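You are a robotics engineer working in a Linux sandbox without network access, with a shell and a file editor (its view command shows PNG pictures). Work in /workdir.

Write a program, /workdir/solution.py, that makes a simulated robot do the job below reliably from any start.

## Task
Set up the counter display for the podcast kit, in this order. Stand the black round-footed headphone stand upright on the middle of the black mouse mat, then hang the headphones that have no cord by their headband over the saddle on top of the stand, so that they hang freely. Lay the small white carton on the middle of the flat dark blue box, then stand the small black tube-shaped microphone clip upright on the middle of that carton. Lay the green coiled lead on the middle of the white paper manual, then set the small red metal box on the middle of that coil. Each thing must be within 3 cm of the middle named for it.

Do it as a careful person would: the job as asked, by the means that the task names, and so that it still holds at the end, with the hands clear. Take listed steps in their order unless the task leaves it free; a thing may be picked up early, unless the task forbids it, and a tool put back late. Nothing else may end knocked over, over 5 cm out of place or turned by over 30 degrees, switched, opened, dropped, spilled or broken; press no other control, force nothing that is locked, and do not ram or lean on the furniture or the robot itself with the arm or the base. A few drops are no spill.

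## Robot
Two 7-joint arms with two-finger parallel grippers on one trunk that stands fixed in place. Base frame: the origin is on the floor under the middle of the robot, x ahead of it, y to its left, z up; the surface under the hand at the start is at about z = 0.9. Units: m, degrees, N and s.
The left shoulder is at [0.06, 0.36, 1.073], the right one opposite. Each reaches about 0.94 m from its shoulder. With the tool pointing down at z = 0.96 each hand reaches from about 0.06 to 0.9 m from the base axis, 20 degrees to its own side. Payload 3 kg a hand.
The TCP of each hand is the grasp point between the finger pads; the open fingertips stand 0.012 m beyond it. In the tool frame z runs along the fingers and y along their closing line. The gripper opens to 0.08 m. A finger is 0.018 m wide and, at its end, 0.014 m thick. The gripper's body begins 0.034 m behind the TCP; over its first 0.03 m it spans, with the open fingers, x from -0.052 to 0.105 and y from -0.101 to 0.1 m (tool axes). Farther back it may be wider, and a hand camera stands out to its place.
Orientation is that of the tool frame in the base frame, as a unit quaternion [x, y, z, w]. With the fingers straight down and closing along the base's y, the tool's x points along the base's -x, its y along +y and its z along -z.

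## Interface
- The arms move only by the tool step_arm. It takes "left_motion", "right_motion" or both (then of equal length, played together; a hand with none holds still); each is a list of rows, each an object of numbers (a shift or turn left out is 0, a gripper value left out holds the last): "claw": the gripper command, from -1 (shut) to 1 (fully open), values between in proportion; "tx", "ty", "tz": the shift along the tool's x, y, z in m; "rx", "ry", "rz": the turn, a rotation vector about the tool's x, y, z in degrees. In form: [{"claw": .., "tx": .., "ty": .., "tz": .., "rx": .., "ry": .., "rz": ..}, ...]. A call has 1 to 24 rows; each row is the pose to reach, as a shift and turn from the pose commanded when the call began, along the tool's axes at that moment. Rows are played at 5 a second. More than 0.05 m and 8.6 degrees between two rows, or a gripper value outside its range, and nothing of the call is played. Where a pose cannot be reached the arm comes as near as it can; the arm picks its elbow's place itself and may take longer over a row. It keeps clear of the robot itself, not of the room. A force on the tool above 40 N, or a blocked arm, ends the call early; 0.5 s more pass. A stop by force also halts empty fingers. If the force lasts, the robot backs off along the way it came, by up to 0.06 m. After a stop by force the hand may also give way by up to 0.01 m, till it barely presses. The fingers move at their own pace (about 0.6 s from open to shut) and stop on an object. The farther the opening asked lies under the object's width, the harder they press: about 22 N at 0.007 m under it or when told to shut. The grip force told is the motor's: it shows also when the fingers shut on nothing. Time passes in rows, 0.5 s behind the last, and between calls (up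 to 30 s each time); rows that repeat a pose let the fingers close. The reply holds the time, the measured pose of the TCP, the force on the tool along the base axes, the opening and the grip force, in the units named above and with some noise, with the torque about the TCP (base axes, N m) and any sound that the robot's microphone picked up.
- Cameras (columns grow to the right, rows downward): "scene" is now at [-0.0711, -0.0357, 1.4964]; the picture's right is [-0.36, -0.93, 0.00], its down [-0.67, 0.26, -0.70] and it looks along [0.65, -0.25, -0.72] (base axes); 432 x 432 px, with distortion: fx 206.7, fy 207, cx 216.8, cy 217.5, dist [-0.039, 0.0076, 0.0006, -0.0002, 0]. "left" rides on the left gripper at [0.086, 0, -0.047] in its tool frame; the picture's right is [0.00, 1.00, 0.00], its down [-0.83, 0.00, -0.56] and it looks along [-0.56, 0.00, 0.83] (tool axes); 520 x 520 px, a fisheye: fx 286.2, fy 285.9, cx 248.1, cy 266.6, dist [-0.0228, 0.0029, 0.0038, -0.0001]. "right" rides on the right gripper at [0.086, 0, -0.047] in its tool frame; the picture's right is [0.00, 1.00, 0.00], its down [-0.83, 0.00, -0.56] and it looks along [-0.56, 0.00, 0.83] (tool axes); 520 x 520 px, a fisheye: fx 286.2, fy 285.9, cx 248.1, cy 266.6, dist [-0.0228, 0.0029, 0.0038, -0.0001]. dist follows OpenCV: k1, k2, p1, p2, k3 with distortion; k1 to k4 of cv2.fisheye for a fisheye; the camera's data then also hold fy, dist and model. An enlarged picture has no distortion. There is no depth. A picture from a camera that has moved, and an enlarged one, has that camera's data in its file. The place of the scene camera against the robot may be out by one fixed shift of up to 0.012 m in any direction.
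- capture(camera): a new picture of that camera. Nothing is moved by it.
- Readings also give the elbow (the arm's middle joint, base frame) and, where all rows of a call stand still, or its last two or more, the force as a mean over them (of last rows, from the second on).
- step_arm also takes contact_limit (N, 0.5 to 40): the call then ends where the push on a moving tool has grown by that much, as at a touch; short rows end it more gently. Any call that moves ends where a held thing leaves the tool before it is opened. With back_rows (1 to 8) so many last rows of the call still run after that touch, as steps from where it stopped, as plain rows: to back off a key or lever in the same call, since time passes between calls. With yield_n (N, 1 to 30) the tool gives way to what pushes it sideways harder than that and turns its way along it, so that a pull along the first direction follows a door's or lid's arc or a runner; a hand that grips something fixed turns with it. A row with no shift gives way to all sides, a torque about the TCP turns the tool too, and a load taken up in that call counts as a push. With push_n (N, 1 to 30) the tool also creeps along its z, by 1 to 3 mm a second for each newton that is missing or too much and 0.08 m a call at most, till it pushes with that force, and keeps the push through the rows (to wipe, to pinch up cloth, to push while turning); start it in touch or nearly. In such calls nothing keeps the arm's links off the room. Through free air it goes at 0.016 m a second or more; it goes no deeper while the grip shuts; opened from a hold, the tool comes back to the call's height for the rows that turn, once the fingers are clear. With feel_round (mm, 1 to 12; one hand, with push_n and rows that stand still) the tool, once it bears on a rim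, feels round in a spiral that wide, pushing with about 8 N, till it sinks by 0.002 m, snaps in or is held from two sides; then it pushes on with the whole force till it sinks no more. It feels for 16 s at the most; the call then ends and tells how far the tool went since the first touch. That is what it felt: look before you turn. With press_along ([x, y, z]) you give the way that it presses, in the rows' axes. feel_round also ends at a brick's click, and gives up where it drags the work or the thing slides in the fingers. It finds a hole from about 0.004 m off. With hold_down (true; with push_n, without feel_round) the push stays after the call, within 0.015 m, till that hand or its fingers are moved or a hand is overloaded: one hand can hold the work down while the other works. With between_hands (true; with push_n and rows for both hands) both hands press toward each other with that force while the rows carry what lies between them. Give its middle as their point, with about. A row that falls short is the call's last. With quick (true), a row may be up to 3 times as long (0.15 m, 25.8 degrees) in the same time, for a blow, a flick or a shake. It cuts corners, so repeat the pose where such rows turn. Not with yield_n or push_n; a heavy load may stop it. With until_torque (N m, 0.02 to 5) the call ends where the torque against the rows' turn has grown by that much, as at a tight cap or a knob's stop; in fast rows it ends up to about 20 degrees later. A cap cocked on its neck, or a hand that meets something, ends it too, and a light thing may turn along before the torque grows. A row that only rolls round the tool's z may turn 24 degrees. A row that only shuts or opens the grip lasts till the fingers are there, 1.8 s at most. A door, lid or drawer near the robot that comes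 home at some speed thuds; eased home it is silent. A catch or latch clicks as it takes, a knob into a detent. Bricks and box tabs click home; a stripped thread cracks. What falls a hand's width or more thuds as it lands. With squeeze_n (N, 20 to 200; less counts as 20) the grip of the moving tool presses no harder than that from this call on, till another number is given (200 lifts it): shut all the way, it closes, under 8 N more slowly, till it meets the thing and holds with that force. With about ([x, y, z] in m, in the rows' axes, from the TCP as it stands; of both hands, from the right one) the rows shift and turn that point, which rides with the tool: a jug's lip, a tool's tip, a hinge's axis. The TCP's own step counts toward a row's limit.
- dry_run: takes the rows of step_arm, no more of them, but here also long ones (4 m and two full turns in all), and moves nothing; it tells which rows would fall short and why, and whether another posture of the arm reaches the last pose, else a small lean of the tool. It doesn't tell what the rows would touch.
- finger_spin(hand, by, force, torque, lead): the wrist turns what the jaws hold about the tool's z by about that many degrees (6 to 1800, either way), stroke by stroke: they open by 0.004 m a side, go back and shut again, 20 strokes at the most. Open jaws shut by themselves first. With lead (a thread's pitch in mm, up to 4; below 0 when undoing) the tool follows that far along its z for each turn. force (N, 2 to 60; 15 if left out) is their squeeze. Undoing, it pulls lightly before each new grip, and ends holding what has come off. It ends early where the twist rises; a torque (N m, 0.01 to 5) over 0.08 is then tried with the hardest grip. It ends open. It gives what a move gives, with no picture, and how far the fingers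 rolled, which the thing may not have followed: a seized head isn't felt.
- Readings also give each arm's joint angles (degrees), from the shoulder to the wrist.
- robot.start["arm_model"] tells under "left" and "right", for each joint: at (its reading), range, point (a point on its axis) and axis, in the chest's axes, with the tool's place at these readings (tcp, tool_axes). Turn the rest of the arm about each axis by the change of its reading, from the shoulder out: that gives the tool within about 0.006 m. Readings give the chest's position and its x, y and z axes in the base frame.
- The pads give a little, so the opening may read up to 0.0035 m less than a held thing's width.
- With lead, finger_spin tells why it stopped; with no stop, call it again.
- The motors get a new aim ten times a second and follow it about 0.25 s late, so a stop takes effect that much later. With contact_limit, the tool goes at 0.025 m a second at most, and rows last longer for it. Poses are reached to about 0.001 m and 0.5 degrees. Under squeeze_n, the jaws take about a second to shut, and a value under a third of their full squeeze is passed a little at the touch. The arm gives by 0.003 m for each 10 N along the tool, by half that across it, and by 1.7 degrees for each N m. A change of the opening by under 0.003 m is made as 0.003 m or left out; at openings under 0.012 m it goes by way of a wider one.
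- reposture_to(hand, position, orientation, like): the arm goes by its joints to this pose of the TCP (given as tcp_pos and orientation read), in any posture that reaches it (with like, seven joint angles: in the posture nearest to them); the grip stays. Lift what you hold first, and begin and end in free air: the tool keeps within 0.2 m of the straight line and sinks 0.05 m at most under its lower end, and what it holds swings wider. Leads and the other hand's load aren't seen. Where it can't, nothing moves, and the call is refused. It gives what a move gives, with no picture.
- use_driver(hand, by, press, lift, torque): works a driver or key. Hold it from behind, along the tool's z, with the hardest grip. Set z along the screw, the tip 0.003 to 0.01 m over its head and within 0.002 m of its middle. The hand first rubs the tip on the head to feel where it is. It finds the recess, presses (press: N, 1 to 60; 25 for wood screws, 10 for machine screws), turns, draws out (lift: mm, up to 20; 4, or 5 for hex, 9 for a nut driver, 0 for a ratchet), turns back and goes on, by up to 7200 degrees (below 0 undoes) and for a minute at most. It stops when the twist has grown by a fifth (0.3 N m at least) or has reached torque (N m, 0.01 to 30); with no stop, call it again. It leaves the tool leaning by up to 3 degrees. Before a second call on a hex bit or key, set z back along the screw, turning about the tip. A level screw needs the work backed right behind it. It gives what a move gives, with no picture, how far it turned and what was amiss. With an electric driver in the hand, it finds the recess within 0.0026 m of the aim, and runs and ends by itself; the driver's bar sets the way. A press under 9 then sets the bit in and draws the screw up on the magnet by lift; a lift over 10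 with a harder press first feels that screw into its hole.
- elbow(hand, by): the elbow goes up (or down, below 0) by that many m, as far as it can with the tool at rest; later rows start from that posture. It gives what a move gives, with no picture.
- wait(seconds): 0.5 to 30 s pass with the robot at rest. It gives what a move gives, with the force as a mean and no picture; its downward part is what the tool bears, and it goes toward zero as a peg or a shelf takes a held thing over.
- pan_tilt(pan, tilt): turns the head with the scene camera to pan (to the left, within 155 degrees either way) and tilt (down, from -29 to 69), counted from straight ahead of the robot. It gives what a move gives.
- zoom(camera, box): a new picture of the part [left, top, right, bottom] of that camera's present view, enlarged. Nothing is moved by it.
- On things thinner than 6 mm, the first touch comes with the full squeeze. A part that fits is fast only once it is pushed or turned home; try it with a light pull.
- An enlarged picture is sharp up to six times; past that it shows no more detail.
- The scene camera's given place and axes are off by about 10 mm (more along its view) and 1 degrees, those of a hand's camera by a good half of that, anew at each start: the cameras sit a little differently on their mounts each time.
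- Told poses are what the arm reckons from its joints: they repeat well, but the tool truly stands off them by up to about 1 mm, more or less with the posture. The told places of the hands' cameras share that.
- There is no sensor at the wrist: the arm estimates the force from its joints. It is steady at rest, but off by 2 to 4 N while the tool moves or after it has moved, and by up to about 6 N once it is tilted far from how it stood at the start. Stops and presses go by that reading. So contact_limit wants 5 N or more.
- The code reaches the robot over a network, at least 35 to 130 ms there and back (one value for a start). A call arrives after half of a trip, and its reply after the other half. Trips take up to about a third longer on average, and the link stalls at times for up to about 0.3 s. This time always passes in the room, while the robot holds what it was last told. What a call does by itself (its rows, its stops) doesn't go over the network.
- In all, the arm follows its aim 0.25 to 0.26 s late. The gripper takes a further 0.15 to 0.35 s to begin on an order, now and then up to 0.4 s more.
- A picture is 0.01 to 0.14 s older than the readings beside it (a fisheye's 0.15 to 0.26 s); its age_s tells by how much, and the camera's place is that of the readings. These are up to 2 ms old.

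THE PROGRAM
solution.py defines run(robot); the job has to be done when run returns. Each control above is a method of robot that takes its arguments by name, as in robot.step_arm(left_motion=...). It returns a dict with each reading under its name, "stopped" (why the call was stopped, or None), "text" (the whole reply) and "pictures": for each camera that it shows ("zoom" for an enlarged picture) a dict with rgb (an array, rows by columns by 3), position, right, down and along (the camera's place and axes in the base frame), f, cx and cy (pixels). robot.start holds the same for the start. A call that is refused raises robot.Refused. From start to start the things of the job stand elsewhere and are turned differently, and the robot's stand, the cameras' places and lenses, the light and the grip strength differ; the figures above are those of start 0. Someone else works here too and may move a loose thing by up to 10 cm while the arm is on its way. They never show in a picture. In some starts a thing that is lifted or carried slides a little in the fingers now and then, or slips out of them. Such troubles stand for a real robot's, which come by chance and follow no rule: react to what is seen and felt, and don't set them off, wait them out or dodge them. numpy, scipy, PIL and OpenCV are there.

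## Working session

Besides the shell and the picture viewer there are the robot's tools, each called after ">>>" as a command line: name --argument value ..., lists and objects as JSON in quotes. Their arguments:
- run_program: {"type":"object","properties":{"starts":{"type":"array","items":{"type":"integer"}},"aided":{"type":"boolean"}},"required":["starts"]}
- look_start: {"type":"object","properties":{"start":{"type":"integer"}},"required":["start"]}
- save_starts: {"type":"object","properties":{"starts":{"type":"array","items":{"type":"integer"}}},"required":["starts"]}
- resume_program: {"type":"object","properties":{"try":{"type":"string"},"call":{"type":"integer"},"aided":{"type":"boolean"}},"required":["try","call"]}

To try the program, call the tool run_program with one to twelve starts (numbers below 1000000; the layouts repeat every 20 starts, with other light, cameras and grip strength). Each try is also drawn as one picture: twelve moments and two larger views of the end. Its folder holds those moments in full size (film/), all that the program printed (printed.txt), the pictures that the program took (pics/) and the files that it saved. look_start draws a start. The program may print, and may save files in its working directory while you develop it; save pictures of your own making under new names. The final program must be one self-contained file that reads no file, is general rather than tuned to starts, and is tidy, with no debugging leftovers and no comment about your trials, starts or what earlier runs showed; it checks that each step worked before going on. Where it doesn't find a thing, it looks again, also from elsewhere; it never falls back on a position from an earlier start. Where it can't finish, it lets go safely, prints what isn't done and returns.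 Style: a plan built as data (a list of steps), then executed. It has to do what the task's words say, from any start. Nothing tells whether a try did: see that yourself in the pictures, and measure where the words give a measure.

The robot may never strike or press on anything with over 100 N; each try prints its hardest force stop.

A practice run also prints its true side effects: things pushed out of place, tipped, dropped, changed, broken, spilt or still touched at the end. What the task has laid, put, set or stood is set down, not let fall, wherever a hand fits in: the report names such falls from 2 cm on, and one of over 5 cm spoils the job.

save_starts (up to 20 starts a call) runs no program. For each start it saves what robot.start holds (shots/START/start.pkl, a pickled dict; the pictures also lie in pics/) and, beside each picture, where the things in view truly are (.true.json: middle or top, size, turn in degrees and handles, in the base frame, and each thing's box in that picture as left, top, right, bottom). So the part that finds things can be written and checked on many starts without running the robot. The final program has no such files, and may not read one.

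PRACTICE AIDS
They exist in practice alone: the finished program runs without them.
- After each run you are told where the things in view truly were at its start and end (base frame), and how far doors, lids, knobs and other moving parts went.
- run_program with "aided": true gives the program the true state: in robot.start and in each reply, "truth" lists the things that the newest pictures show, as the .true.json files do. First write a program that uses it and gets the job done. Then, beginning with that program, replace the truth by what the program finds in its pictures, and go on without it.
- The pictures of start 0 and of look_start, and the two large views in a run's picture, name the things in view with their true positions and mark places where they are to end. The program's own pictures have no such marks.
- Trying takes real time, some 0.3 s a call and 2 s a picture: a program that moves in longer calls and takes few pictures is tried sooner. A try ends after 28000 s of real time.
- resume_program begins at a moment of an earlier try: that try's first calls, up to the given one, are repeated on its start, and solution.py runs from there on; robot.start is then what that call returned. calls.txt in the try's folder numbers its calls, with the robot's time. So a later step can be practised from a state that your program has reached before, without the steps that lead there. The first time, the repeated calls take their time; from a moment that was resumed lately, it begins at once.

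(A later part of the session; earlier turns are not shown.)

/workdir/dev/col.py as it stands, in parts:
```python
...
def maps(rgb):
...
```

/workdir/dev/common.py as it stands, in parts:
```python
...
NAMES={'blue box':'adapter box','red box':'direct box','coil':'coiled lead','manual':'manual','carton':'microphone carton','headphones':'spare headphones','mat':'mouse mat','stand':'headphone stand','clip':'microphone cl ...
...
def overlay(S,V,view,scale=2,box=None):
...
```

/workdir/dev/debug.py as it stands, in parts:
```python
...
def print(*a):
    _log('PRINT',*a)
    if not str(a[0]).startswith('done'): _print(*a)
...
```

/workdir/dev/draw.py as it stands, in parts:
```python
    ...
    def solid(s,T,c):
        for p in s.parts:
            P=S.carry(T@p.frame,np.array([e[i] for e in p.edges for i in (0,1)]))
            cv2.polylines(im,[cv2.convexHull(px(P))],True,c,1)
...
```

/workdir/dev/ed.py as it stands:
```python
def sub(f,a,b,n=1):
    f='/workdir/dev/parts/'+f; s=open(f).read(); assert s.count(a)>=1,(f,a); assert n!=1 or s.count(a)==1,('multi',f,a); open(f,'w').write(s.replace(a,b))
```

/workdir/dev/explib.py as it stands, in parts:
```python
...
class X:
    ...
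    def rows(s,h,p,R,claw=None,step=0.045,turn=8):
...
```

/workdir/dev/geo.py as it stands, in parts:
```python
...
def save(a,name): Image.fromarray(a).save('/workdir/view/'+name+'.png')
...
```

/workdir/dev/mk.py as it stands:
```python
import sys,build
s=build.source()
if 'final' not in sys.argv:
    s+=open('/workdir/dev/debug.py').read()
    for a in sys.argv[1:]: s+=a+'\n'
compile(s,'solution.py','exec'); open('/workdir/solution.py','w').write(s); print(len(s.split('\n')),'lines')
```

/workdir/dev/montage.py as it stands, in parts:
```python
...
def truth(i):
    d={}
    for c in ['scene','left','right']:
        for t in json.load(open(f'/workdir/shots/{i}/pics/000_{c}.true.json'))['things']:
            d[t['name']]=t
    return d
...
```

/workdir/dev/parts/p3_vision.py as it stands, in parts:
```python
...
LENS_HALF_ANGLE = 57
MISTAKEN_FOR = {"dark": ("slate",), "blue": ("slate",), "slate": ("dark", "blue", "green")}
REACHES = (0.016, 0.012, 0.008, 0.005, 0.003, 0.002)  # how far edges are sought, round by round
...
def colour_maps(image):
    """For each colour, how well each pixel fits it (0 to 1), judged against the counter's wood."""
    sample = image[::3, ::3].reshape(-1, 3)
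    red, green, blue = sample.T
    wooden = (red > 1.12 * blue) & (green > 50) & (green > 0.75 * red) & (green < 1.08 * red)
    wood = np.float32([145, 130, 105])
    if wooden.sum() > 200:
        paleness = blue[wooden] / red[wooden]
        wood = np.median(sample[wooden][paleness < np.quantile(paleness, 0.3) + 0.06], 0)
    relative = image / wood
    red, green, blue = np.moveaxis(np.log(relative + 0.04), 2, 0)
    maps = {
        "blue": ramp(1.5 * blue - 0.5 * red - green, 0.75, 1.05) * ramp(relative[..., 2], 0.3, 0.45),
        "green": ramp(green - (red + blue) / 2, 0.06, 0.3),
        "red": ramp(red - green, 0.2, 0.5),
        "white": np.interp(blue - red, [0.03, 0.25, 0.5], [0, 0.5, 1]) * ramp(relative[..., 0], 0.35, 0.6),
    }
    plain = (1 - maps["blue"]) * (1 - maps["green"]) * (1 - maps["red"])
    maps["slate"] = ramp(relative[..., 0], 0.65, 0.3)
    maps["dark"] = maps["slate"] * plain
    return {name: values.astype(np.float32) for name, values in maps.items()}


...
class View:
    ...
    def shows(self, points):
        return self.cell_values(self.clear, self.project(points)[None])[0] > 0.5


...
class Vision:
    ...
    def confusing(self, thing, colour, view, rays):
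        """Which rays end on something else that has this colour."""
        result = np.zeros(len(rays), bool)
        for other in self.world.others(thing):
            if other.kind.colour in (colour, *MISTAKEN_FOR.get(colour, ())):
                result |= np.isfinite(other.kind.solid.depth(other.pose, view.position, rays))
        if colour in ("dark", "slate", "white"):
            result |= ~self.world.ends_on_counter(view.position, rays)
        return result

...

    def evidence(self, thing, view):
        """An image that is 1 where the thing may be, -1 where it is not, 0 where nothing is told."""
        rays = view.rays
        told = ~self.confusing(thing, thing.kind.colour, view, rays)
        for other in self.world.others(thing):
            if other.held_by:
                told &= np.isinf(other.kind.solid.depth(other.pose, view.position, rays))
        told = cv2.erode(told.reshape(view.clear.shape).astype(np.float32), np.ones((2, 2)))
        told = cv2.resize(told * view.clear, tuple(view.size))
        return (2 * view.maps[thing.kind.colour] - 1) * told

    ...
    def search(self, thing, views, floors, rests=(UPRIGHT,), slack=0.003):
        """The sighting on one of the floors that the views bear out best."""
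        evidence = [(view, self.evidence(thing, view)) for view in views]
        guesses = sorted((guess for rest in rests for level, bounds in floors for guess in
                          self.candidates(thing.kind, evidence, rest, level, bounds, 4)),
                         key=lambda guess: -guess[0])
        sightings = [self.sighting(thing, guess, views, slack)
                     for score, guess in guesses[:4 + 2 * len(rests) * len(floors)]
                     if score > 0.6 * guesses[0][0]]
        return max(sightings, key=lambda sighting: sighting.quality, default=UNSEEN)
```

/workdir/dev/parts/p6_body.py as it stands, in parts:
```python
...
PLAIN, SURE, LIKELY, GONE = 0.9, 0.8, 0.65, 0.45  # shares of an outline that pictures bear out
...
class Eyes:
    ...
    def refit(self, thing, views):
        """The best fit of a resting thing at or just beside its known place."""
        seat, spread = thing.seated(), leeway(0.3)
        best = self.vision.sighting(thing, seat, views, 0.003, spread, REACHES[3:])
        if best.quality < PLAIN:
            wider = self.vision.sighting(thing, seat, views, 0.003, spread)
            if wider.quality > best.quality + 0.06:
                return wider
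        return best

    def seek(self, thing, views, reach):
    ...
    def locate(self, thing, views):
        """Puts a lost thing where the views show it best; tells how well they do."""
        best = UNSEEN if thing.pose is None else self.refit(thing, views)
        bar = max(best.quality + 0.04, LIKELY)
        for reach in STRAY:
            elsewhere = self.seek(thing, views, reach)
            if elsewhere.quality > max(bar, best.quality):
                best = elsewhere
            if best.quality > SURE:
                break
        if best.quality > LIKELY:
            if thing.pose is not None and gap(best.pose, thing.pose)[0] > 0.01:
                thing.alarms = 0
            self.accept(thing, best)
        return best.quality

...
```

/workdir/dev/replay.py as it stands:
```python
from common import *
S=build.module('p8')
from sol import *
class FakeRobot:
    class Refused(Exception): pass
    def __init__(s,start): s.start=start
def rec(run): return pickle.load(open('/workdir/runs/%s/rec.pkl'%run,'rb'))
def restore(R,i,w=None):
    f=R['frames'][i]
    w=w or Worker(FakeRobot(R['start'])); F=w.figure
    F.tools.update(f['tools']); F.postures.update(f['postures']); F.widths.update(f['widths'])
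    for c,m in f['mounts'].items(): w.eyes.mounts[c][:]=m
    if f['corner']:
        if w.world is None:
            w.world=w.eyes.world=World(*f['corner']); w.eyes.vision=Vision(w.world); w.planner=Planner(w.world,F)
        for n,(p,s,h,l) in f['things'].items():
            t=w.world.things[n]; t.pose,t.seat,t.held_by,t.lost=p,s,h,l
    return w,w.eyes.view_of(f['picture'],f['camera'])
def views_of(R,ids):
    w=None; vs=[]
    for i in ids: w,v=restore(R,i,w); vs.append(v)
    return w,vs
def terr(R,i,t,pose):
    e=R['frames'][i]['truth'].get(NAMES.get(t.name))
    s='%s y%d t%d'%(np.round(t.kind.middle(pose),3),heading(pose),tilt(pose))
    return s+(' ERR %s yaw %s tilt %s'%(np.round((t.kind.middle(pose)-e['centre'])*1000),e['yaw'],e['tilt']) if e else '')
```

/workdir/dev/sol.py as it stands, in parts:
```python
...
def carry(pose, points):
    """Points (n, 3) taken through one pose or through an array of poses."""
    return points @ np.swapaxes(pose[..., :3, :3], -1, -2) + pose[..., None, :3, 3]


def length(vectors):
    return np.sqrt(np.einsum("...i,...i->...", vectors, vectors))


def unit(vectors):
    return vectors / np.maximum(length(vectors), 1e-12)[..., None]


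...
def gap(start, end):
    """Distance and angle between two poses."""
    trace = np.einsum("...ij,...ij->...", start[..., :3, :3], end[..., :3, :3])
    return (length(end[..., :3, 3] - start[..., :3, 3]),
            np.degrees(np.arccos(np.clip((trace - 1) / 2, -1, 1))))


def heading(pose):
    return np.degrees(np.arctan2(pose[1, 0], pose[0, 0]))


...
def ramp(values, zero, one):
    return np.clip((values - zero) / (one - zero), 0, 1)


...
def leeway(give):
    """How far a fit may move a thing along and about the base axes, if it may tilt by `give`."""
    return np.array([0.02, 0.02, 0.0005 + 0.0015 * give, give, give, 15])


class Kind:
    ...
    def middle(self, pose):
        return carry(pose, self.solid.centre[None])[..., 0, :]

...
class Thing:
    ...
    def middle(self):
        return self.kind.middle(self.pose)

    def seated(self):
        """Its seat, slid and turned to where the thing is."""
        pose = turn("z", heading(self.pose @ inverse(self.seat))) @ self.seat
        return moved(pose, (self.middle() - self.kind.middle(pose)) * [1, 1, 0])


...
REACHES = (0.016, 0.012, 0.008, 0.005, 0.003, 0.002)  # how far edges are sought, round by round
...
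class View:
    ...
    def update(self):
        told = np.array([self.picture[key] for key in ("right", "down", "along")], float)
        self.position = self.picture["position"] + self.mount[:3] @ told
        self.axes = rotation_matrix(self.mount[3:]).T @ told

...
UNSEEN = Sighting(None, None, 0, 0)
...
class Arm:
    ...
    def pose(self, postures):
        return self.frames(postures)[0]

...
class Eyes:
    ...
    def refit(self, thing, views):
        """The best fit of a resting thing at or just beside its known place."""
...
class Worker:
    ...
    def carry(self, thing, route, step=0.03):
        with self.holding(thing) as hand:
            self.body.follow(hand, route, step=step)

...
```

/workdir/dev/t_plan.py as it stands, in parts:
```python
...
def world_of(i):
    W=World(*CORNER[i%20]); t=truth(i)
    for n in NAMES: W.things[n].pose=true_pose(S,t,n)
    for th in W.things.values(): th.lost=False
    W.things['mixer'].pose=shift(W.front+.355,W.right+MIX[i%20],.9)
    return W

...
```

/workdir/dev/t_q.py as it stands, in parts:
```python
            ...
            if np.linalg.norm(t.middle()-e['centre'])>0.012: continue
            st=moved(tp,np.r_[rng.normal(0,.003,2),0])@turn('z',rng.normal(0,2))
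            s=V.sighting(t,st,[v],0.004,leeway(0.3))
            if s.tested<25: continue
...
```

View /workdir/view/a.png

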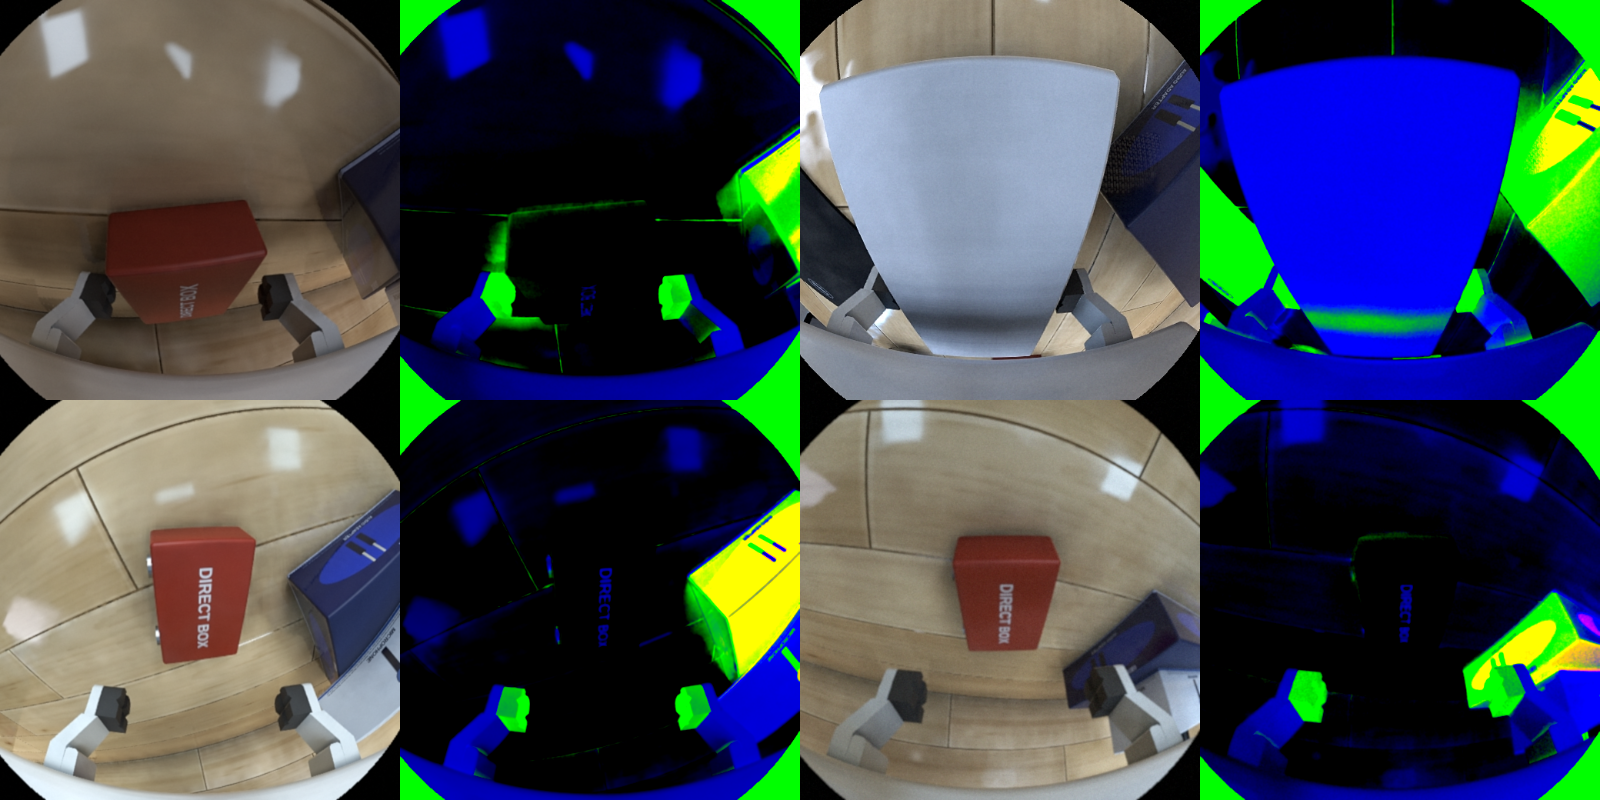

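```bash
cd /workdir/dev; cat > t_r.py <<'E'
# multi-view (review) quality and error over recorded runs
from replay import *
import sys,glob
names=sys.argv[1].split(',') if sys.argv[1]!='all' else list(NAMES); rows={n:[] for n in names}
rng=np.random.default_rng(0)
for run in sorted(glob.glob('/workdir/runs/%s*/rec.pkl'%(sys.argv[2] if len(sys.argv)>2 else '01[4-9]'))):
    run=run.split('/')[3]; R=rec(run); fr=R['frames']
    for i in range(5,len(fr)-2):
        if [f['camera'] for f in fr[i:i+3]]!=['left','right','scene'] or fr[i]['n']+2!=fr[i+2]['n']: continue
        w,vs=views_of(R,[i,i+1,i+2]); truth={}
        for f in fr[i:i+3]: truth.update(f['truth'])
        for n in names:
            e=truth.get(NAMES[n]); t=w.world.things[n]
            if e is None or t.pose is None or abs(e['tilt'])>3 or t.held_by or np.linalg.norm(t.middle()-e['centre'])>0.015: continue
            s=w.eyes.refit(t,vs)
            if s.tested<25: continue
            rows[n].append((run,i,s.quality,s.tested,1000*length((t.kind.middle(s.pose)-e['centre'])[:2]),abs((heading(s.pose)-e['yaw']+90)%180-90)))
for n,r in rows.items():
    a=np.array([x[2:6] for x in r]); print(n,len(r),'q',np.percentile(a[:,0],[0,5,25,50]).round(2),'err',np.percentile(a[:,2],[50,90,97,100]).round(1),'yaw',np.percentile(a[:,3],[50,90,100]).round(1), ' worst',[(x[0],x[1]) for x in sorted(r,key=lambda x:x[2])[:2]])
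E
time python t_r.py all
```

```text
blue box 44 q [0.68 0.7  0.79 0.86] err [1.8 3.3 3.6 5.3] yaw [0.2 1.  8.2]  worst [('017_start3', 42), ('017_start3', 27)]
red box 39 q [0.79 0.87 0.94 0.95] err [2.1 4.1 4.3 4.4] yaw [0.8 1.2 1.4]  worst [('017_start16', 15), ('017_start17', 16)]
coil 44 q [0.8  0.82 0.92 0.94] err [1.  3.  3.1 3.3] yaw [1.1 4.7 5.5]  worst [('017_start14', 52), ('017_start16', 59)]
manual 44 q [0.83 0.86 0.91 0.95] err [0.9 1.8 2.1 5.6] yaw [0.5 0.9 1.1]  worst [('014_start11', 41), ('017_start3', 42)]
carton 43 q [0.89 0.94 0.97 0.98] err [2.3 4.2 6.  8.7] yaw [0.4 0.8 1.4]  worst [('017_start17', 9), ('017_start14', 24)]
headphones 34 q [0.95 0.95 0.95 0.96] err [1.3 2.3 2.5 2.5] yaw [0.3 1.4 1.6]  worst [('017_start3', 20), ('017_start3', 49)]
mat 44 q [0.82 0.96 0.96 0.97] err [0.9 3.1 3.3 3.4] yaw [0.1 0.5 0.9]  worst [('017_start16', 8), ('014_start6', 25)]
stand 42 q [0.81 0.89 0.92 0.93] err [1.2 2.9 3.7 4.3] yaw [0.3 1.1 3. ]  worst [('017_start3', 16), ('017_start3', 42)]
clip 44 q [0.94 0.94 0.95 0.96] err [1.2 3.3 3.6 4.8] yaw [33.1 78.2 87.3]  worst [('017_start16', 8), ('017_start17', 22)]
real	0m31.796s
user	0m37.397s
sys	0m0.280s
```

```bash
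cd /workdir/dev; cat > e.py <<'E'
from ed import sub
sub('p3_vision.py','''    plain = (1 - maps["blue"]) * (1 - maps["green"]) * (1 - maps["red"])
    maps["slate"] = ramp(relative[..., 0], 0.65, 0.3)
    maps["dark"] = maps["slate"] * plain
''','''    maps["slate"] = ramp(relative[..., 0], 0.65, 0.3)
    maps["dark"] = maps["slate"] * (1 - maps["blue"]) * (1 - maps["green"]) * (1 - maps["red"])
    maps["blue"] += 0.55 * maps["dark"]  # glossy sides show hardly any colour
''')
sub('p3_vision.py','''{"dark": ("slate",), "blue": ("slate",), "slate"''','''{"dark": ("slate",), "blue": ("slate", "dark"), "slate"''')
sub('p3_vision.py','''if colour in ("dark", "slate", "white"):''','''if colour in ("dark", "slate", "white", "blue"):''')
E
python e.py; python t_r.py "blue box,carton"; python t_q.py "blue box"; cat t_find.py
```

```text
blue box 44 q [0.85 0.86 0.9  0.97] err [1.7 3.1 3.3 5.3] yaw [0.2 0.9 7.3]  worst [('017_start3', 27), ('017_start3', 42)]
carton 43 q [0.89 0.94 0.97 0.98] err [2.3 4.2 6.  8.7] yaw [0.4 0.8 1.4]  worst [('017_start17', 9), ('017_start14', 24)]
blue box 66 q [0.15 0.75 0.83 0.87] err [ 2.1  7.3 12.1 18.9] yaw [0.4 1.2 4.5]
    014_start2 68 [ 0.15 48.    6.06  0.82] None
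    017_start3 47 [ 0.49 40.    5.09  1.43] None
    017_start16 28 [ 0.68 32.    6.74  0.34] None
    017_start3 46 [ 0.82 61.   18.9   0.47] None
    014_start2 67 [ 0.77 51.   14.41  2.  ] None
    017_start3 26 [ 0.78 72.   11.94  0.58] None
from common import *
S=build.module('p4')
ids=[int(a) for a in sys.argv[1:]] or range(40)
E=[]
for i in ids:
    s=load(i); t=truth(i); F=S.Figure(s); t0=time.time()
    views=[]; jaws=[]
    for c in ('left','right','scene'):
        v=S.View(s['pictures'][c],c,np.zeros(6)); v.hide(F.covers(v)); views.append(v)
        if c!='scene': jaws.append((S.Thing('pads',S.OPEN_PADS,F.tools[c]),S.View(v.picture,c,v.mount)))
    S.Vision(S.World(0.2,-1)).calibrate(views,jaws)
    front,f1=S.strongest_step(views[:2],0,np.arange(0.05,0.45,0.002),np.arange(-0.8,0.6,0.01))
    right,f2=S.strongest_step(views,1,np.arange(-1.45,-0.7,0.003),np.arange(front+0.03,front+0.35,0.005))
    W=S.World(front,right); V=S.Vision(W); t1=time.time(); line=''
    for demanded in (0.8,0.55):
        for n,th in W.things.items():
            if th.pose is None:
                pose,q=V.search(th,views,W.bounds(0.02),slack=0.004)
                if q>demanded: th.pose=pose
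    t2=time.time()
    V.calibrate(views,jaws); t3=time.time()
    front2,f1=S.strongest_step(views[:2],0,np.arange(0.05,0.45,0.002),np.arange(-0.8,0.6,0.01))
    right2,f2=S.strongest_step(views,1,np.arange(-1.45,-0.7,0.003),np.arange(front+0.03,front+0.35,0.005))
    for n,th in W.things.items():
        if th.pose is None: line+=' %s NONE!!'%n; continue
        q=V.quality(th,th.pose,views)[0]
        if n in NAMES:
            d,a=err(S,n,th.pose,true_pose(S,t,n)); E.append(d)
            if np.hypot(*d[:2])>6 or abs(a)>5 or q<0.85: line+=' %s %d,%d,%d q%d%s'%(n[:3],d[0],d[1],a,q*100,'!!' if np.hypot(*d[:2])>15 or abs(a)>12 else '')
        else: line+=' mix %.2f,%.2f,%d q%d'%(th.pose[0,3]-front,th.pose[1,3]-right,S.heading(th.pose),q*100)
    print(i,'%.3f %.3f > %.3f %.3f (%.2f %.2f) t %.1f %.1f %.1f'%(front,right,front2,right2,f1,f2,t1-t0,t2-t1,t3-t2),line,flush=True)
    if len(ids)==1: save(grid([overlay(S,V,v) for v in views[:2]],2),'a')
E=np.array(E); print(np.median(E,0),np.median(np.abs(E),0))
```

```bash
cd /workdir/dev; cat > e.py <<'E'
from ed import sub
sub('p6_body.py','''        """The best fit of a resting thing at or just beside its known place."""
        seat, spread = thing.seated(), leeway(0.3)
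        best = self.vision.sighting(thing, seat, views, 0.003, spread, REACHES[3:])
        if best.quality < PLAIN:
            wider = self.vision.sighting(thing, seat, views, 0.003, spread)
            if wider.quality > best.quality + 0.06:
                return wider
        return best
''','''        """The best fit of a resting thing at its known place, or a clearly better one beside it."""
        seat, best, bar = thing.seated(), UNSEEN, -1
        for reaches, handicap in ((REACHES[3:], 0), ((), 0.03), (REACHES, 0.02)):
            sighting = self.vision.sighting(thing, seat, views, 0.003, leeway(0.3), reaches)
            score = sighting.quality - handicap - 0.1 * ramp(gap(sighting.pose, seat)[0], 0.004, 0.01)
            if score > bar:
                best, bar = sighting, score
            if bar > PLAIN:
                break
        return best
''')
E
python e.py; sed -i 's/s=V.sighting(t,st,\[v\],0.004,leeway(0.3))/t.pose=t.seat=st; s=w.eyes.refit(t,[v])/; s/rng.normal(0,.003,2)/rng.normal(0,.002,2)/; s/rng.normal(0,2))/rng.normal(0,1))/' t_q.py;  python t_q.py "blue box,carton,red box,manual,mat,stand,clip,coil,headphones" | grep -v '^ '
```

```text
blue box 65 q [0.15 0.72 0.82 0.86] err [ 2.   6.6  8.5 14.4] yaw [0.4 1.  2.3]
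carton 137 q [0.64 0.81 0.89 0.92] err [1.1 2.3 3.1 5.2] yaw [0.2 0.5 2.3]
red box 98 q [0.59 0.74 0.85 0.91] err [1.4 2.3 3.2 5.4] yaw [0.3 0.8 3.7]
manual 72 q [0.63 0.76 0.84 0.9 ] err [1.5 3.  3.9 7.6] yaw [0.4 1.  3.4]
mat 24 q [0.83 0.84 0.87 0.91] err [1.4 5.5 6.6 7.8] yaw [0.3 0.5 2.2]
stand 105 q [0.58 0.75 0.81 0.92] err [1.  2.4 3.4 4.7] yaw [0.3 1.2 8.3]
clip 66 q [0.81 0.83 0.87 0.9 ] err [1.3 2.6 3.1 4.1] yaw [1.3 3.5 6.3]
coil 128 q [0.78 0.84 0.87 0.89] err [1.3 2.4 3.  4.6] yaw [0.7 2.  3.8]
headphones 83 q [0.6  0.68 0.84 0.91] err [1.9 3.6 4.7 7.8] yaw [0.5 1.4 3.8]
```

```bash
cd /workdir/dev; ./lg 017_start17 0 9999 | grep -E 'seek|LOCATE|REVIEWED|CHOOSE|PRINT' | cut -c1-170 | head -50
```

```text
#9 CHOOSE carton -> counter left cost 0.9/4.8 lean 0 h 10
#29 REVIEWED 294 inf inf inf 299 inf
#29 CHOOSE stand -> mat left cost 0.0/0.5 lean 0 h 3
#47 REVIEWED 1 inf inf inf 299 inf
#47 CHOOSE headphones -> stand right cost 0.1/0.8 lean 0 h 3
#58 PRINT hang the headphones over the stand's saddle: headphones slipped in the fingers
#62 seek headphones 0.25 q 0.00 n 0
#62 seek headphones 2.0 q 0.16 n 642 at [0.531 0.411 0.937] y-98 t100 ERR 182 886 900 a48 (tilt 101)
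#62 LOCATE headphones LOST q 0.04 v 3 at [ 0.474 -0.25 1.052] y42 t0 ERR 125 225 1015 a9 (tilt 101)
{right 25} #64 seek headphones 0.25 q 0.00 n 0
#64 seek headphones 2.0 q 0.00 n 0
#64 LOCATE headphones LOST q 0.03 v 4 at [ 0.474 -0.25 1.052] y42 t0 ERR 125 225 1015 a9 (tilt 101)
{right 26} #66 seek headphones 0.25 q 0.00 n 0
#66 seek headphones 2.0 q 0.00 n 0
#66 LOCATE headphones LOST q 0.03 v 5 at [ 0.474 -0.25 1.052] y42 t0 ERR 125 225 1015 a9 (tilt 101)
{right 27} #68 seek headphones 0.25 q 0.00 n 0
#68 seek headphones 2.0 q 0.00 n 0
#68 LOCATE headphones LOST q 0.03 v 6 at [ 0.474 -0.25 1.052] y42 t0 ERR 125 225 1015 a9 (tilt 101)
{left 28} #71 seek headphones 0.25 q 0.00 n 0
#71 seek headphones 2.0 q 0.00 n 0
#71 LOCATE headphones LOST q 0.03 v 7 at [ 0.474 -0.25 1.052] y42 t0 ERR 125 225 1015 a9 (tilt 101)
{left 29} #73 seek headphones 0.25 q 0.00 n 0
#73 seek headphones 2.0 q 0.14 n 549 at [0.69 0.743 1.004] y139 t0 ERR 341 1218 967 a-73 (tilt 101)
#73 LOCATE headphones LOST q 0.03 v 8 at [ 0.474 -0.25 1.052] y42 t0 ERR 125 225 1015 a9 (tilt 101)
#73 REVIEWED 2 inf inf inf 298 inf
#73 CHOOSE carton -> blue box left cost 1.2/2.6 lean 14 h 10
#93 seek blue box 0.25 q 0.80 n 238 at [0.82 0.054 0.926] y52 t0 ERR -1 1 1 a0 (tilt 0)
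#93 seek blue box 2.0 q 0.80 n 238 at [0.82 0.054 0.926] y52 t0 ERR -1 1 1 a0 (tilt 0)
#93 LOCATE blue box q 0.79 v 3 at [0.82 0.054 0.925] y52 t0 ERR -1 1 0 a0 (tilt 0)
#93 seek headphones 0.25 q 0.00 n 0
#93 seek headphones 2.0 q 0.16 n 656 at [0.531 0.411 0.937] y-97 t100 ERR 182 886 900 a49 (tilt 101)
#93 LOCATE headphones LOST q 0.04 v 3 at [ 0.474 -0.25 1.052] y42 t0 ERR 125 225 1015 a9 (tilt 101)
#93 seek blue box 0.25 q 0.80 n 238 at [0.82 0.054 0.926] y52 t0 ERR -1 1 1 a0 (tilt 0)
#93 seek blue box 2.0 q 0.80 n 238 at [0.82 0.054 0.926] y52 t0 ERR -1 1 1 a0 (tilt 0)
#93 LOCATE blue box q 0.79 v 3 at [0.82 0.054 0.925] y52 t0 ERR -1 1 0 a0 (tilt 0)
{right 37} #95 seek headphones 0.25 q 0.00 n 0
#95 seek headphones 2.0 q 0.00 n 0
#95 LOCATE headphones LOST q 0.03 v 4 at [ 0.474 -0.25 1.052] y42 t0 ERR 125 225 1015 a9 (tilt 101)
{right 38} #97 seek headphones 0.25 q 0.00 n 0
#97 seek headphones 2.0 q 0.00 n 0
#97 LOCATE headphones LOST q 0.03 v 5 at [ 0.474 -0.25 1.052] y42 t0 ERR 125 225 1015 a9 (tilt 101)
{right 39} #99 seek headphones 0.25 q 0.00 n 0
#99 seek headphones 2.0 q 0.00 n 0
#99 LOCATE headphones LOST q 0.03 v 6 at [ 0.474 -0.25 1.052] y42 t0 ERR 125 225 1015 a9 (tilt 101)
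{left 40} #102 seek headphones 0.25 q 0.00 n 0
#102 seek headphones 2.0 q 0.00 n 0
#102 LOCATE headphones LOST q 0.03 v 7 at [ 0.474 -0.25 1.052] y42 t0 ERR 125 225 1015 a9 (tilt 101)
{left 41} #104 seek headphones 0.25 q 0.00 n 0
#104 seek headphones 2.0 q 0.19 n 927 at [0.54 0.478 0.937] y-90 t100 ERR 191 953 900 a56 (tilt 101)
#104 LOCATE headphones LOST q 0.03 v 8 at [ 0.474 -0.25 1.052] y42 t0 ERR 125 225 1015 a9 (tilt 101)
```

```bash
cd /workdir/dev; ./lg 017_start17 105 9999 | grep -E 'seek headphones.* q 0\.[5-9]|LOCATE headphones q|CHOOSE|PRINT' | cut -c1-170 | head; ./lg 017_start17 47 62 | cut -c1-170; grep -n 'frame' ../runs/017_start17/log.txt | awk -F'[#\\]]' '$2>=105 {print $2,$3}' | tr '\n' ';' | cut -c1-900
```

```text
#124 seek headphones 2.0 q 0.76 n 167 at [0.632 0.492 0.946] y79 t94 ERR 283 967 909 a46 (tilt 101)
#124 LOCATE headphones q 0.76 v 3 at [0.632 0.492 0.946] y79 t94 ERR 283 967 909 a46 (tilt 101)
#124 CHOOSE coil -> manual right cost 0.0/0.2 lean 0 h 3
#142 LOCATE headphones q 0.84 v 3 at [0.644 0.492 0.945] y82 t94 ERR 295 967 908 a49 (tilt 101)
#142 CHOOSE red box -> coil right cost 0.0/0.9 lean 0 h 3
#153 PRINT set the red box on the coil: red box slipped in the fingers
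#157 LOCATE headphones q 0.81 v 3 at [0.645 0.492 0.945] y83 t94 ERR 296 967 908 a50 (tilt 101)
#157 CHOOSE red box -> coil right cost 0.0/0.9 lean 0 h 3
#175 seek headphones 0.25 q 0.75 n 168 at [0.633 0.492 0.945] y79 t93 ERR 284 967 908 a46 (tilt 101)
#175 LOCATE headphones q 0.81 v 3 at [0.645 0.493 0.945] y83 t94 ERR 296 968 908 a51 (tilt 101)
{scene 18} #47 follow carton q 0.94 n 98 moved 4 mm 0 at [0.431 0.764 0.93 ] y0 t0 ERR -1 9 0 a1 (tilt 0)
#47 REVIEWED 1 inf inf inf 299 inf
#47 CHOOSE headphones -> stand right cost 0.1/0.8 lean 0 h 3
#48 repo r dq 0 [ 0.473 -0.302 1.229] w 0.08 g 0.0 F [1.1, -1.9, -0.9] 
{right 19} #49 follow headphones q 0.96 n 151 moved 1 mm 0 at [ 0.474 -0.301 1.004] y54 t0 ERR 1 1 0 a0 (tilt 0)
#50 step r rows 4 [ 0.474 -0.302 1.16 ] w 0.0651 g 0.0 F [1.4, -1.7, -1.6] 
{right 20} #51 follow headphones q 0.95 n 119 moved 1 mm 0 at [ 0.474 -0.3 1.005] y54 t0 ERR 1 2 1 a0 (tilt 0)
#52 step r rows 2 [ 0.474 -0.3 1.148] w 0.0651 g 0.1 F [1.0, 0.3, -1.6] 
#53 step r rows 9 guard [ 0.474 -0.3 1.106] w 0.0651 g 0.1 F [0.1, -0.7, 1.9] 
{right 21} #54 follow headphones q 0.95 n 114 moved 1 mm 0 at [ 0.474 -0.3 1.005] y53 t0 ERR 1 2 1 a0 (tilt 0)
#55 step r rows 2 [ 0.474 -0.3 1.106] w 0.036 g 24.7 F [1.4, -2.1, 2.0] 
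#56 step r rows 14 [ 0.474 -0.25 1.153] w 0.0136 g 0.1 F [1.0, -2.9, -0.4] STOP5 the held thing left the tool
#57 wait r [ 0.475 -0.25 1.153] w 0.0 g 18.8 F [1.6, -1.7, -0.5] heard: thud
#58 step r rows 8 [ 0.474 -0.251 1.278] w 0.0 g 19.1 F [2.3, -0.4, 0.2] 
#58 PRINT hang the headphones over the stand's saddle: headphones slipped in the fingers
#59 repo r dq 1 [ 0.38 -0.5 1.42] w 0.0 g 19.6 F [1.9, -1.8, 0.3] 
{left 22} {right 23} {scene 24} #62 follow carton q 0.96 n 165 moved 4 mm 1 at [0.43 0.759 0.93 ] y1 t0 ERR -2 4 0 a1 (tilt 0)
#62 seek headphones 0.25 q 0.00 n 0
#62 seek headphones 2.0 q 0.16 n 642 at [0.531 0.411 0.937] y-98 t100 ERR 182 886 900 a48 (tilt 101)
#62 LOCATE headphones LOST q 0.04 v 3 at [ 0.474 -0.25 1.052] y42 t0 ERR 125 225 1015 a9 (tilt 101)
107  capture right frame 42;109  capture right frame 43;112  capture right frame 44;116  capture right frame 45;122  capture left frame 46;123  capture right frame 47;124  capture scene frame 48;126  capture right frame 49;128  capture right frame 50;131  capture right frame 51;134  capture right frame 52;140  capture left frame 53;141  capture right frame 54;142  capture scene frame 55;144  capture right frame 56;146  capture right frame 57;149  capture right frame 58;155  capture left frame 59;156  capture right frame 60;157  capture scene frame 61;159  capture right frame 62;161  capture right frame 63;164  capture right frame 64;167  capture right frame 65;173  capture left frame 66;174  capture right frame 67;175  capture scene frame 68;
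```

```bash
cd /workdir/dev; cat t_plan.py | head -40; cat t_fall.py | head -30; cat common.py
```

```text
from common import *
S=build.module('p8')
from sol import *
CORNER={0:(.272,-1.072),1:(.272,-.972),2:(.222,-1.022),3:(.322,-.972),4:(.172,-.972),5:(.222,-1.022),6:(.272,-.972),7:(.222,-1.022),8:(.322,-.972),9:(.222,-1.022),10:(.322,-1.072),11:(.272,-.972),12:(.272,-.972),13:(.222,-.972),14:(.272,-1.072),15:(.272,-.972),16:(.272,-.972),17:(.322,-1.022),18:(.272,-.972),19:(.272,-1.172)}
MIX=[1.37,1.56,1.42,1.48,1.49,1.35,1.39,1.35,1.36,1.47,1.57,1.42,1.47,1.53,1.55,1.53,1.37,1.56,1.4,1.4]
def world_of(i):
    W=World(*CORNER[i%20]); t=truth(i)
    for n in NAMES: W.things[n].pose=true_pose(S,t,n)
    for th in W.things.values(): th.lost=False
    W.things['mixer'].pose=shift(W.front+.355,W.right+MIX[i%20],.9)
    return W

def desc(T): return '%s %.1f/%.1f l%d h%d'%(T.hold.hand[0],T.hold.cost,T.cost,180-tilt(T.hold.tool),100*(T.route[0][2,3]-T.hold.tool[2,3])+.5)
def simulate(W,F):
    P=Planner(W,F); line=''; ok=True
    for k,st in enumerate(PLAN):
        th,ba=W.things[st.thing],W.things[st.base]; t0=time.time(); line+=' | '+st.thing[:4]
        for _ in range(2):
            e=P.early_move(PLAN[k:]) if k<3 else None
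            if not e: break
            line+=' EARLY %s %s'%(e[0].name,desc(e[1])); e[0].pose=e[1].goal.pose
        t1=time.time()
        goals=P.goals(st,PLAN[k+1:]); T=P.transfer(th,ba,goals); c=T.cost-goals[0].cost if T else np.inf
        if c>EASY:
            R=P.staging(st)
            if R and R.cost+(1 if th.kind.steady is UPRIGHT else 3)<c:
                line+=' RELAY(%.1f) %s'%(c,desc(R)); th.pose=R.goal.pose
                goals=P.goals(st,PLAN[k+1:]); T=P.transfer(th,ba,goals)
        if T is None: line+=' NONE!!'; th.pose=goals[0].pose; ok=False
        else: line+=' '+desc(T); th.pose=T.goal.pose
        line+=' %.0f+%.0fs'%(t1-t0,time.time()-t1)
    return ok,line
if __name__=='__main__':
  for i in [int(a) for a in sys.argv[1:]] or range(20):
    print(i,simulate(world_of(i),Figure(load(i)))[1],flush=True)
from replay import *
for run,ids in (('009_start4',[15,16,17]),('008_start0',[15,16,17])):
    R=rec(run); w,vs=views_of(R,ids); t=w.world.things['headphones']; t0=time.time()
    s=w.eyes.seek(t,vs,0.25); print(run,s.quality,s.tested,terr(R,ids[-1],t,s.pose),time.time()-t0)
    w.eyes.accept(t,s)
    if run=='008_start0': w.world.things['clip'].lost=True
    save(grid([overlay(S,w.eyes.vision,v) for v in vs[:2]],2),run)
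    t0=time.time(); H=w.planner.holds(t); print(len(H),[(h.hand[0],round(h.cost,1),round(180-tilt(h.tool))) for h in H[:12]])
    goals=w.planner.goals(PLAN[1]); T=w.planner.transfer(t,w.world.things['stand'],goals)
    if T: print(T.hold.hand,T.cost,180-tilt(T.hold.tool),[(np.round(p[:3,3],3),round(180-tilt(p))) for p in T.route],T.route[-1][2,0],time.time()-t0)
import sys; sys.path.insert(0,'/workdir/dev')
from geo import *
import build,time
np.set_printoptions(precision=4,suppress=True,linewidth=200)
NAMES={'blue box':'adapter box','red box':'direct box','coil':'coiled lead','manual':'manual','carton':'microphone carton','headphones':'spare headphones','mat':'mouse mat','stand':'headphone stand','clip':'microphone clip'}
def true_pose(S,t,name):
    e=t[NAMES[name]]; return S.shift(e['centre'][0],e['centre'][1],e['centre'][2]-e['size'][2]/2)@S.turn('z',e['yaw'])
def err(S,name,pose,tp):
    k=S.KINDS[name]; d=(pose[:3,3]-tp[:3,3])*1000; a=(S.heading(pose)-S.heading(tp)+k.symmetry/2)%k.symmetry-k.symmetry/2
    return d,a
def overlay(S,V,view,scale=2,box=None):
    im=gam(view.picture['rgb']).copy()
    m=cv2.resize(view.clear,im.shape[1::-1],interpolation=cv2.INTER_NEAREST)<0.5
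    im[m]=im[m]//2+np.uint8([60,0,60])
    im=cv2.resize(im,None,fx=scale,fy=scale,interpolation=cv2.INTER_CUBIC)
    for t in V.world.others(None):
        for o in V.outlines(t,t.pose,[view]):
            st=V.match(o,0.002*t.kind.roughness)[1]
            for uv,c,g in zip(view.project(o.points),o.contrasted,st>0.25):
                cv2.circle(im,tuple(np.int32((uv+.5)*scale)),1,((0,255,0) if g else (255,0,0)) if c else (0,255,255),-1)
    return im
```

```bash
cd /workdir/dev; cat > e.py <<'E'
from ed import sub
sub('p3_vision.py','''    def evidence(self, thing, view):''','''    def stands_out(self, thing, pose, views):
        """Whether some view would show a fair part of the thing against another colour."""
        points = carry(pose, thing.kind.solid.skin)
        return any(np.mean(view.shows(points) & ~self.confusing(
            thing, thing.kind.colour, view, unit(points - view.position))) > 0.25 for view in views)

    def evidence(self, thing, view):''')
sub('p3_vision.py','''        return max(sightings, key=lambda sighting: sighting.quality, default=UNSEEN)''','''        return max((sighting for sighting in sightings if self.stands_out(thing, sighting.pose, views)),
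                   key=lambda sighting: sighting.quality, default=UNSEEN)''')
sub('p6_body.py','''        best = UNSEEN if thing.pose is None else self.refit(thing, views)
''','''        telling = thing.pose is not None and self.vision.stands_out(thing, thing.seated(), views)
        best = self.refit(thing, views) if telling else UNSEEN
''')
E
python e.py; cat > t.py <<'E'
from t_plan import *
for i in range(20):
    W=world_of(i); T=W.things; f=W.front
    print(i,' '.join('%s %.2f,%.2f y%d'%(n[:5],T[n].pose[0,3]-f,T[n].pose[1,3],heading(T[n].pose)) for n in ('headphones','mat','stand','clip','blue box')))
from replay import *
R=rec('017_start17')
for ids in ([46,47,48],[53,54,55]):
    w,vs=views_of(R,ids); t=w.world.things['headphones']; t.lost=True; print(w.eyes.locate(t,vs))
    for n in ('stand','clip','carton','manual','mat','blue box'):
        t=w.world.things[n]; print(n,w.eyes.vision.stands_out(t,t.pose,vs),end=' ')
E
python t.py
```

```text
0 headp 0.10,-0.47 y99 mat 0.09,-0.20 y-48 stand 0.25,0.05 y173 clip 0.08,0.10 y75 blue  0.47,-0.42 y168
1 headp 0.26,-0.26 y-11 mat 0.10,0.03 y-178 stand 0.28,0.23 y21 clip 0.10,0.51 y-75 blue  0.42,-0.03 y83
2 headp 0.16,-0.40 y-122 mat 0.18,-0.04 y-163 stand 0.07,0.17 y40 clip 0.21,0.23 y-74 blue  0.42,-0.26 y-128
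3 headp 0.09,-0.25 y7 mat 0.09,0.00 y44 stand 0.25,0.20 y-178 clip 0.15,0.35 y45 blue  0.43,-0.12 y109
4 headp 0.25,-0.32 y-162 mat 0.10,-0.01 y-70 stand 0.11,0.20 y102 clip 0.29,0.31 y39 blue  0.41,-0.12 y-77
5 headp 0.08,-0.41 y118 mat 0.15,-0.18 y85 stand 0.11,0.10 y106 clip 0.14,0.31 y-167 blue  0.44,-0.35 y10
6 headp 0.19,-0.42 y-159 mat 0.10,-0.18 y93 stand 0.17,0.14 y-52 clip 0.07,0.30 y28 blue  0.47,-0.16 y175
7 headp 0.13,-0.36 y-169 mat 0.12,-0.17 y150 stand 0.27,0.02 y89 clip 0.04,0.09 y34 blue  0.53,-0.33 y18
8 headp 0.10,-0.31 y-1 mat 0.18,-0.13 y-90 stand 0.11,0.05 y19 clip 0.07,0.48 y-20 blue  0.46,-0.23 y-176
9 headp 0.19,-0.31 y-86 mat 0.08,-0.08 y69 stand 0.13,0.14 y107 clip 0.18,0.25 y176 blue  0.39,-0.23 y-70
10 headp 0.09,-0.38 y8 mat 0.10,-0.04 y97 stand 0.07,0.18 y-169 clip 0.11,0.42 y42 blue  0.39,-0.14 y-98
11 headp 0.15,-0.18 y-176 mat 0.17,0.02 y-179 stand 0.23,0.27 y85 clip 0.07,0.23 y65 blue  0.51,-0.13 y50
12 headp 0.12,-0.30 y92 mat 0.20,-0.02 y-97 stand 0.15,0.19 y138 clip 0.19,0.58 y25 blue  0.51,-0.16 y-38
13 headp 0.11,-0.13 y-155 mat 0.18,0.05 y-90 stand 0.22,0.27 y105 clip 0.25,0.39 y-117 blue  0.43,-0.06 y91
14 headp 0.18,-0.37 y-42 mat 0.15,-0.12 y146 stand 0.11,0.14 y-38 clip 0.28,0.13 y80 blue  0.50,-0.19 y-133
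15 headp 0.14,-0.22 y1 mat 0.15,0.06 y-98 stand 0.28,0.32 y-57 clip 0.07,0.47 y158 blue  0.47,-0.14 y158
16 headp 0.20,-0.38 y-55 mat 0.11,-0.15 y-101 stand 0.11,0.08 y-118 clip 0.36,0.24 y149 blue  0.49,-0.25 y-178
17 headp 0.15,-0.30 y-126 mat 0.15,-0.02 y124 stand 0.07,0.26 y59 clip 0.26,0.35 y139 blue  0.50,0.05 y53
18 headp 0.07,-0.36 y-38 mat 0.14,-0.15 y178 stand 0.28,0.05 y-87 clip 0.19,0.24 y48 blue  0.38,-0.22 y-14
19 headp 0.09,-0.51 y99 mat 0.13,-0.26 y-98 stand 0.10,0.01 y-14 clip 0.04,0.20 y-140 blue  0.45,-0.30 y166
0.7510930668332291
stand True clip True carton True manual True mat True blue box True 0
stand True clip True carton True manual True mat True blue box True 
```

```bash
cd /workdir/dev; cat > t.py <<'E'
from replay import *
R=rec('017_start17')
w,vs=views_of(R,[46,47,48]); t=w.world.things['headphones']; t.lost=True; print(w.eyes.locate(t,vs),t.middle())
V=w.eyes.vision; pts=carry(t.pose,t.kind.solid.skin)
for v in vs: print(v.shows(pts).mean(), np.mean(v.shows(pts)&~V.confusing(t,'dark',v,unit(pts-v.position))))
save(overlay(S,V,vs[0],2),'a')
E
python t.py
```

```text
0.7510930668332291 [0.641  0.4771 0.9513]
1.0 0.2811158798283262
0.0 0.0
1.0 0.027896995708154508
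```

View /workdir/view/a.png

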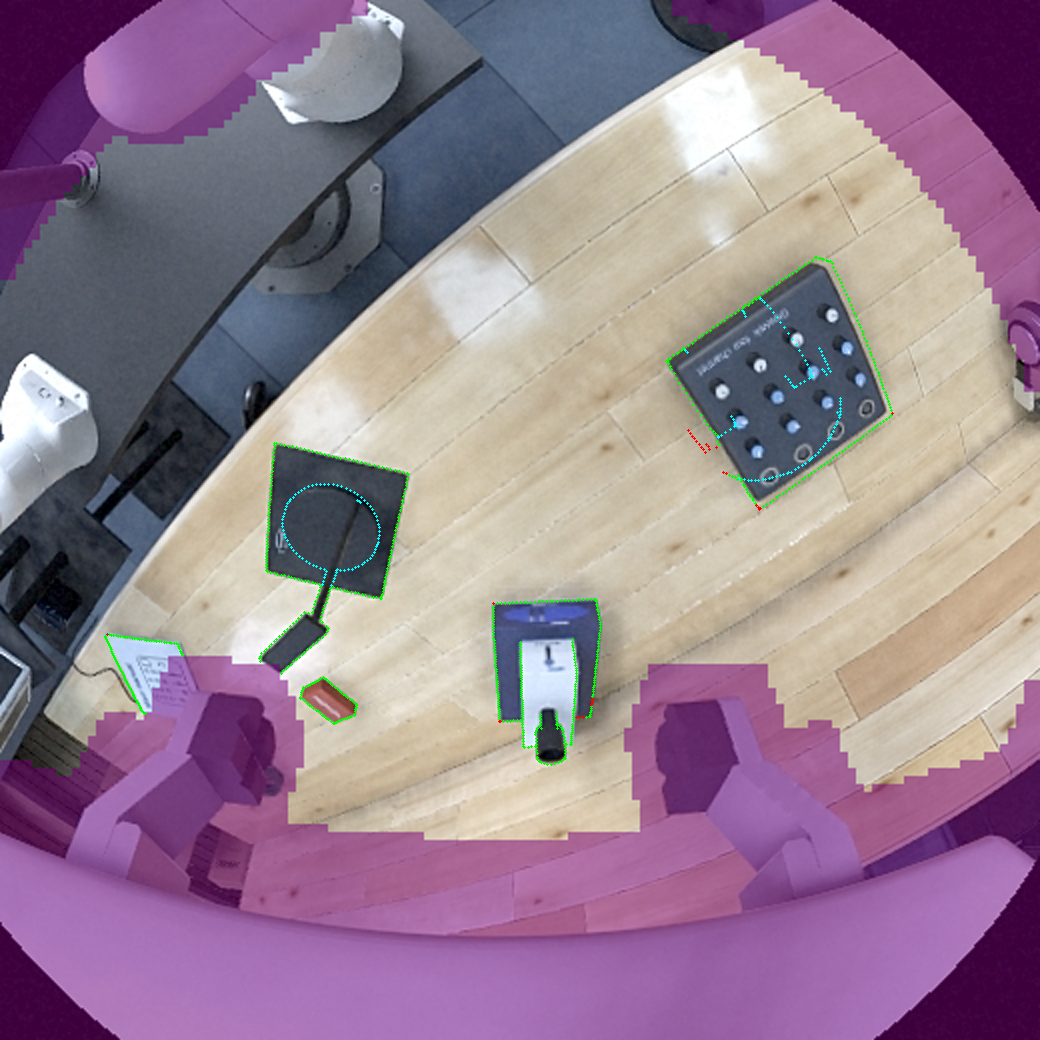

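```bash
cd /workdir/dev; cat > e.py <<'E'
from ed import sub
sub('p3_vision.py','''        points = carry(pose, thing.kind.solid.skin)
        return any(''','''        points = carry(pose, thing.kind.looks[thing.kind.colour].skin)
        return any(''')
E
python e.py; python t.py 2>&1 | head -4; python mk.py "_ONLY=['carton','clip']" "_DROP={'clip':0.25}"
```

```text
0.7510930668332291 [0.641  0.4771 0.9513]
1.0 0.2811158798283262
0.0 0.0
1.0 0.027896995708154508
2099 lines
```

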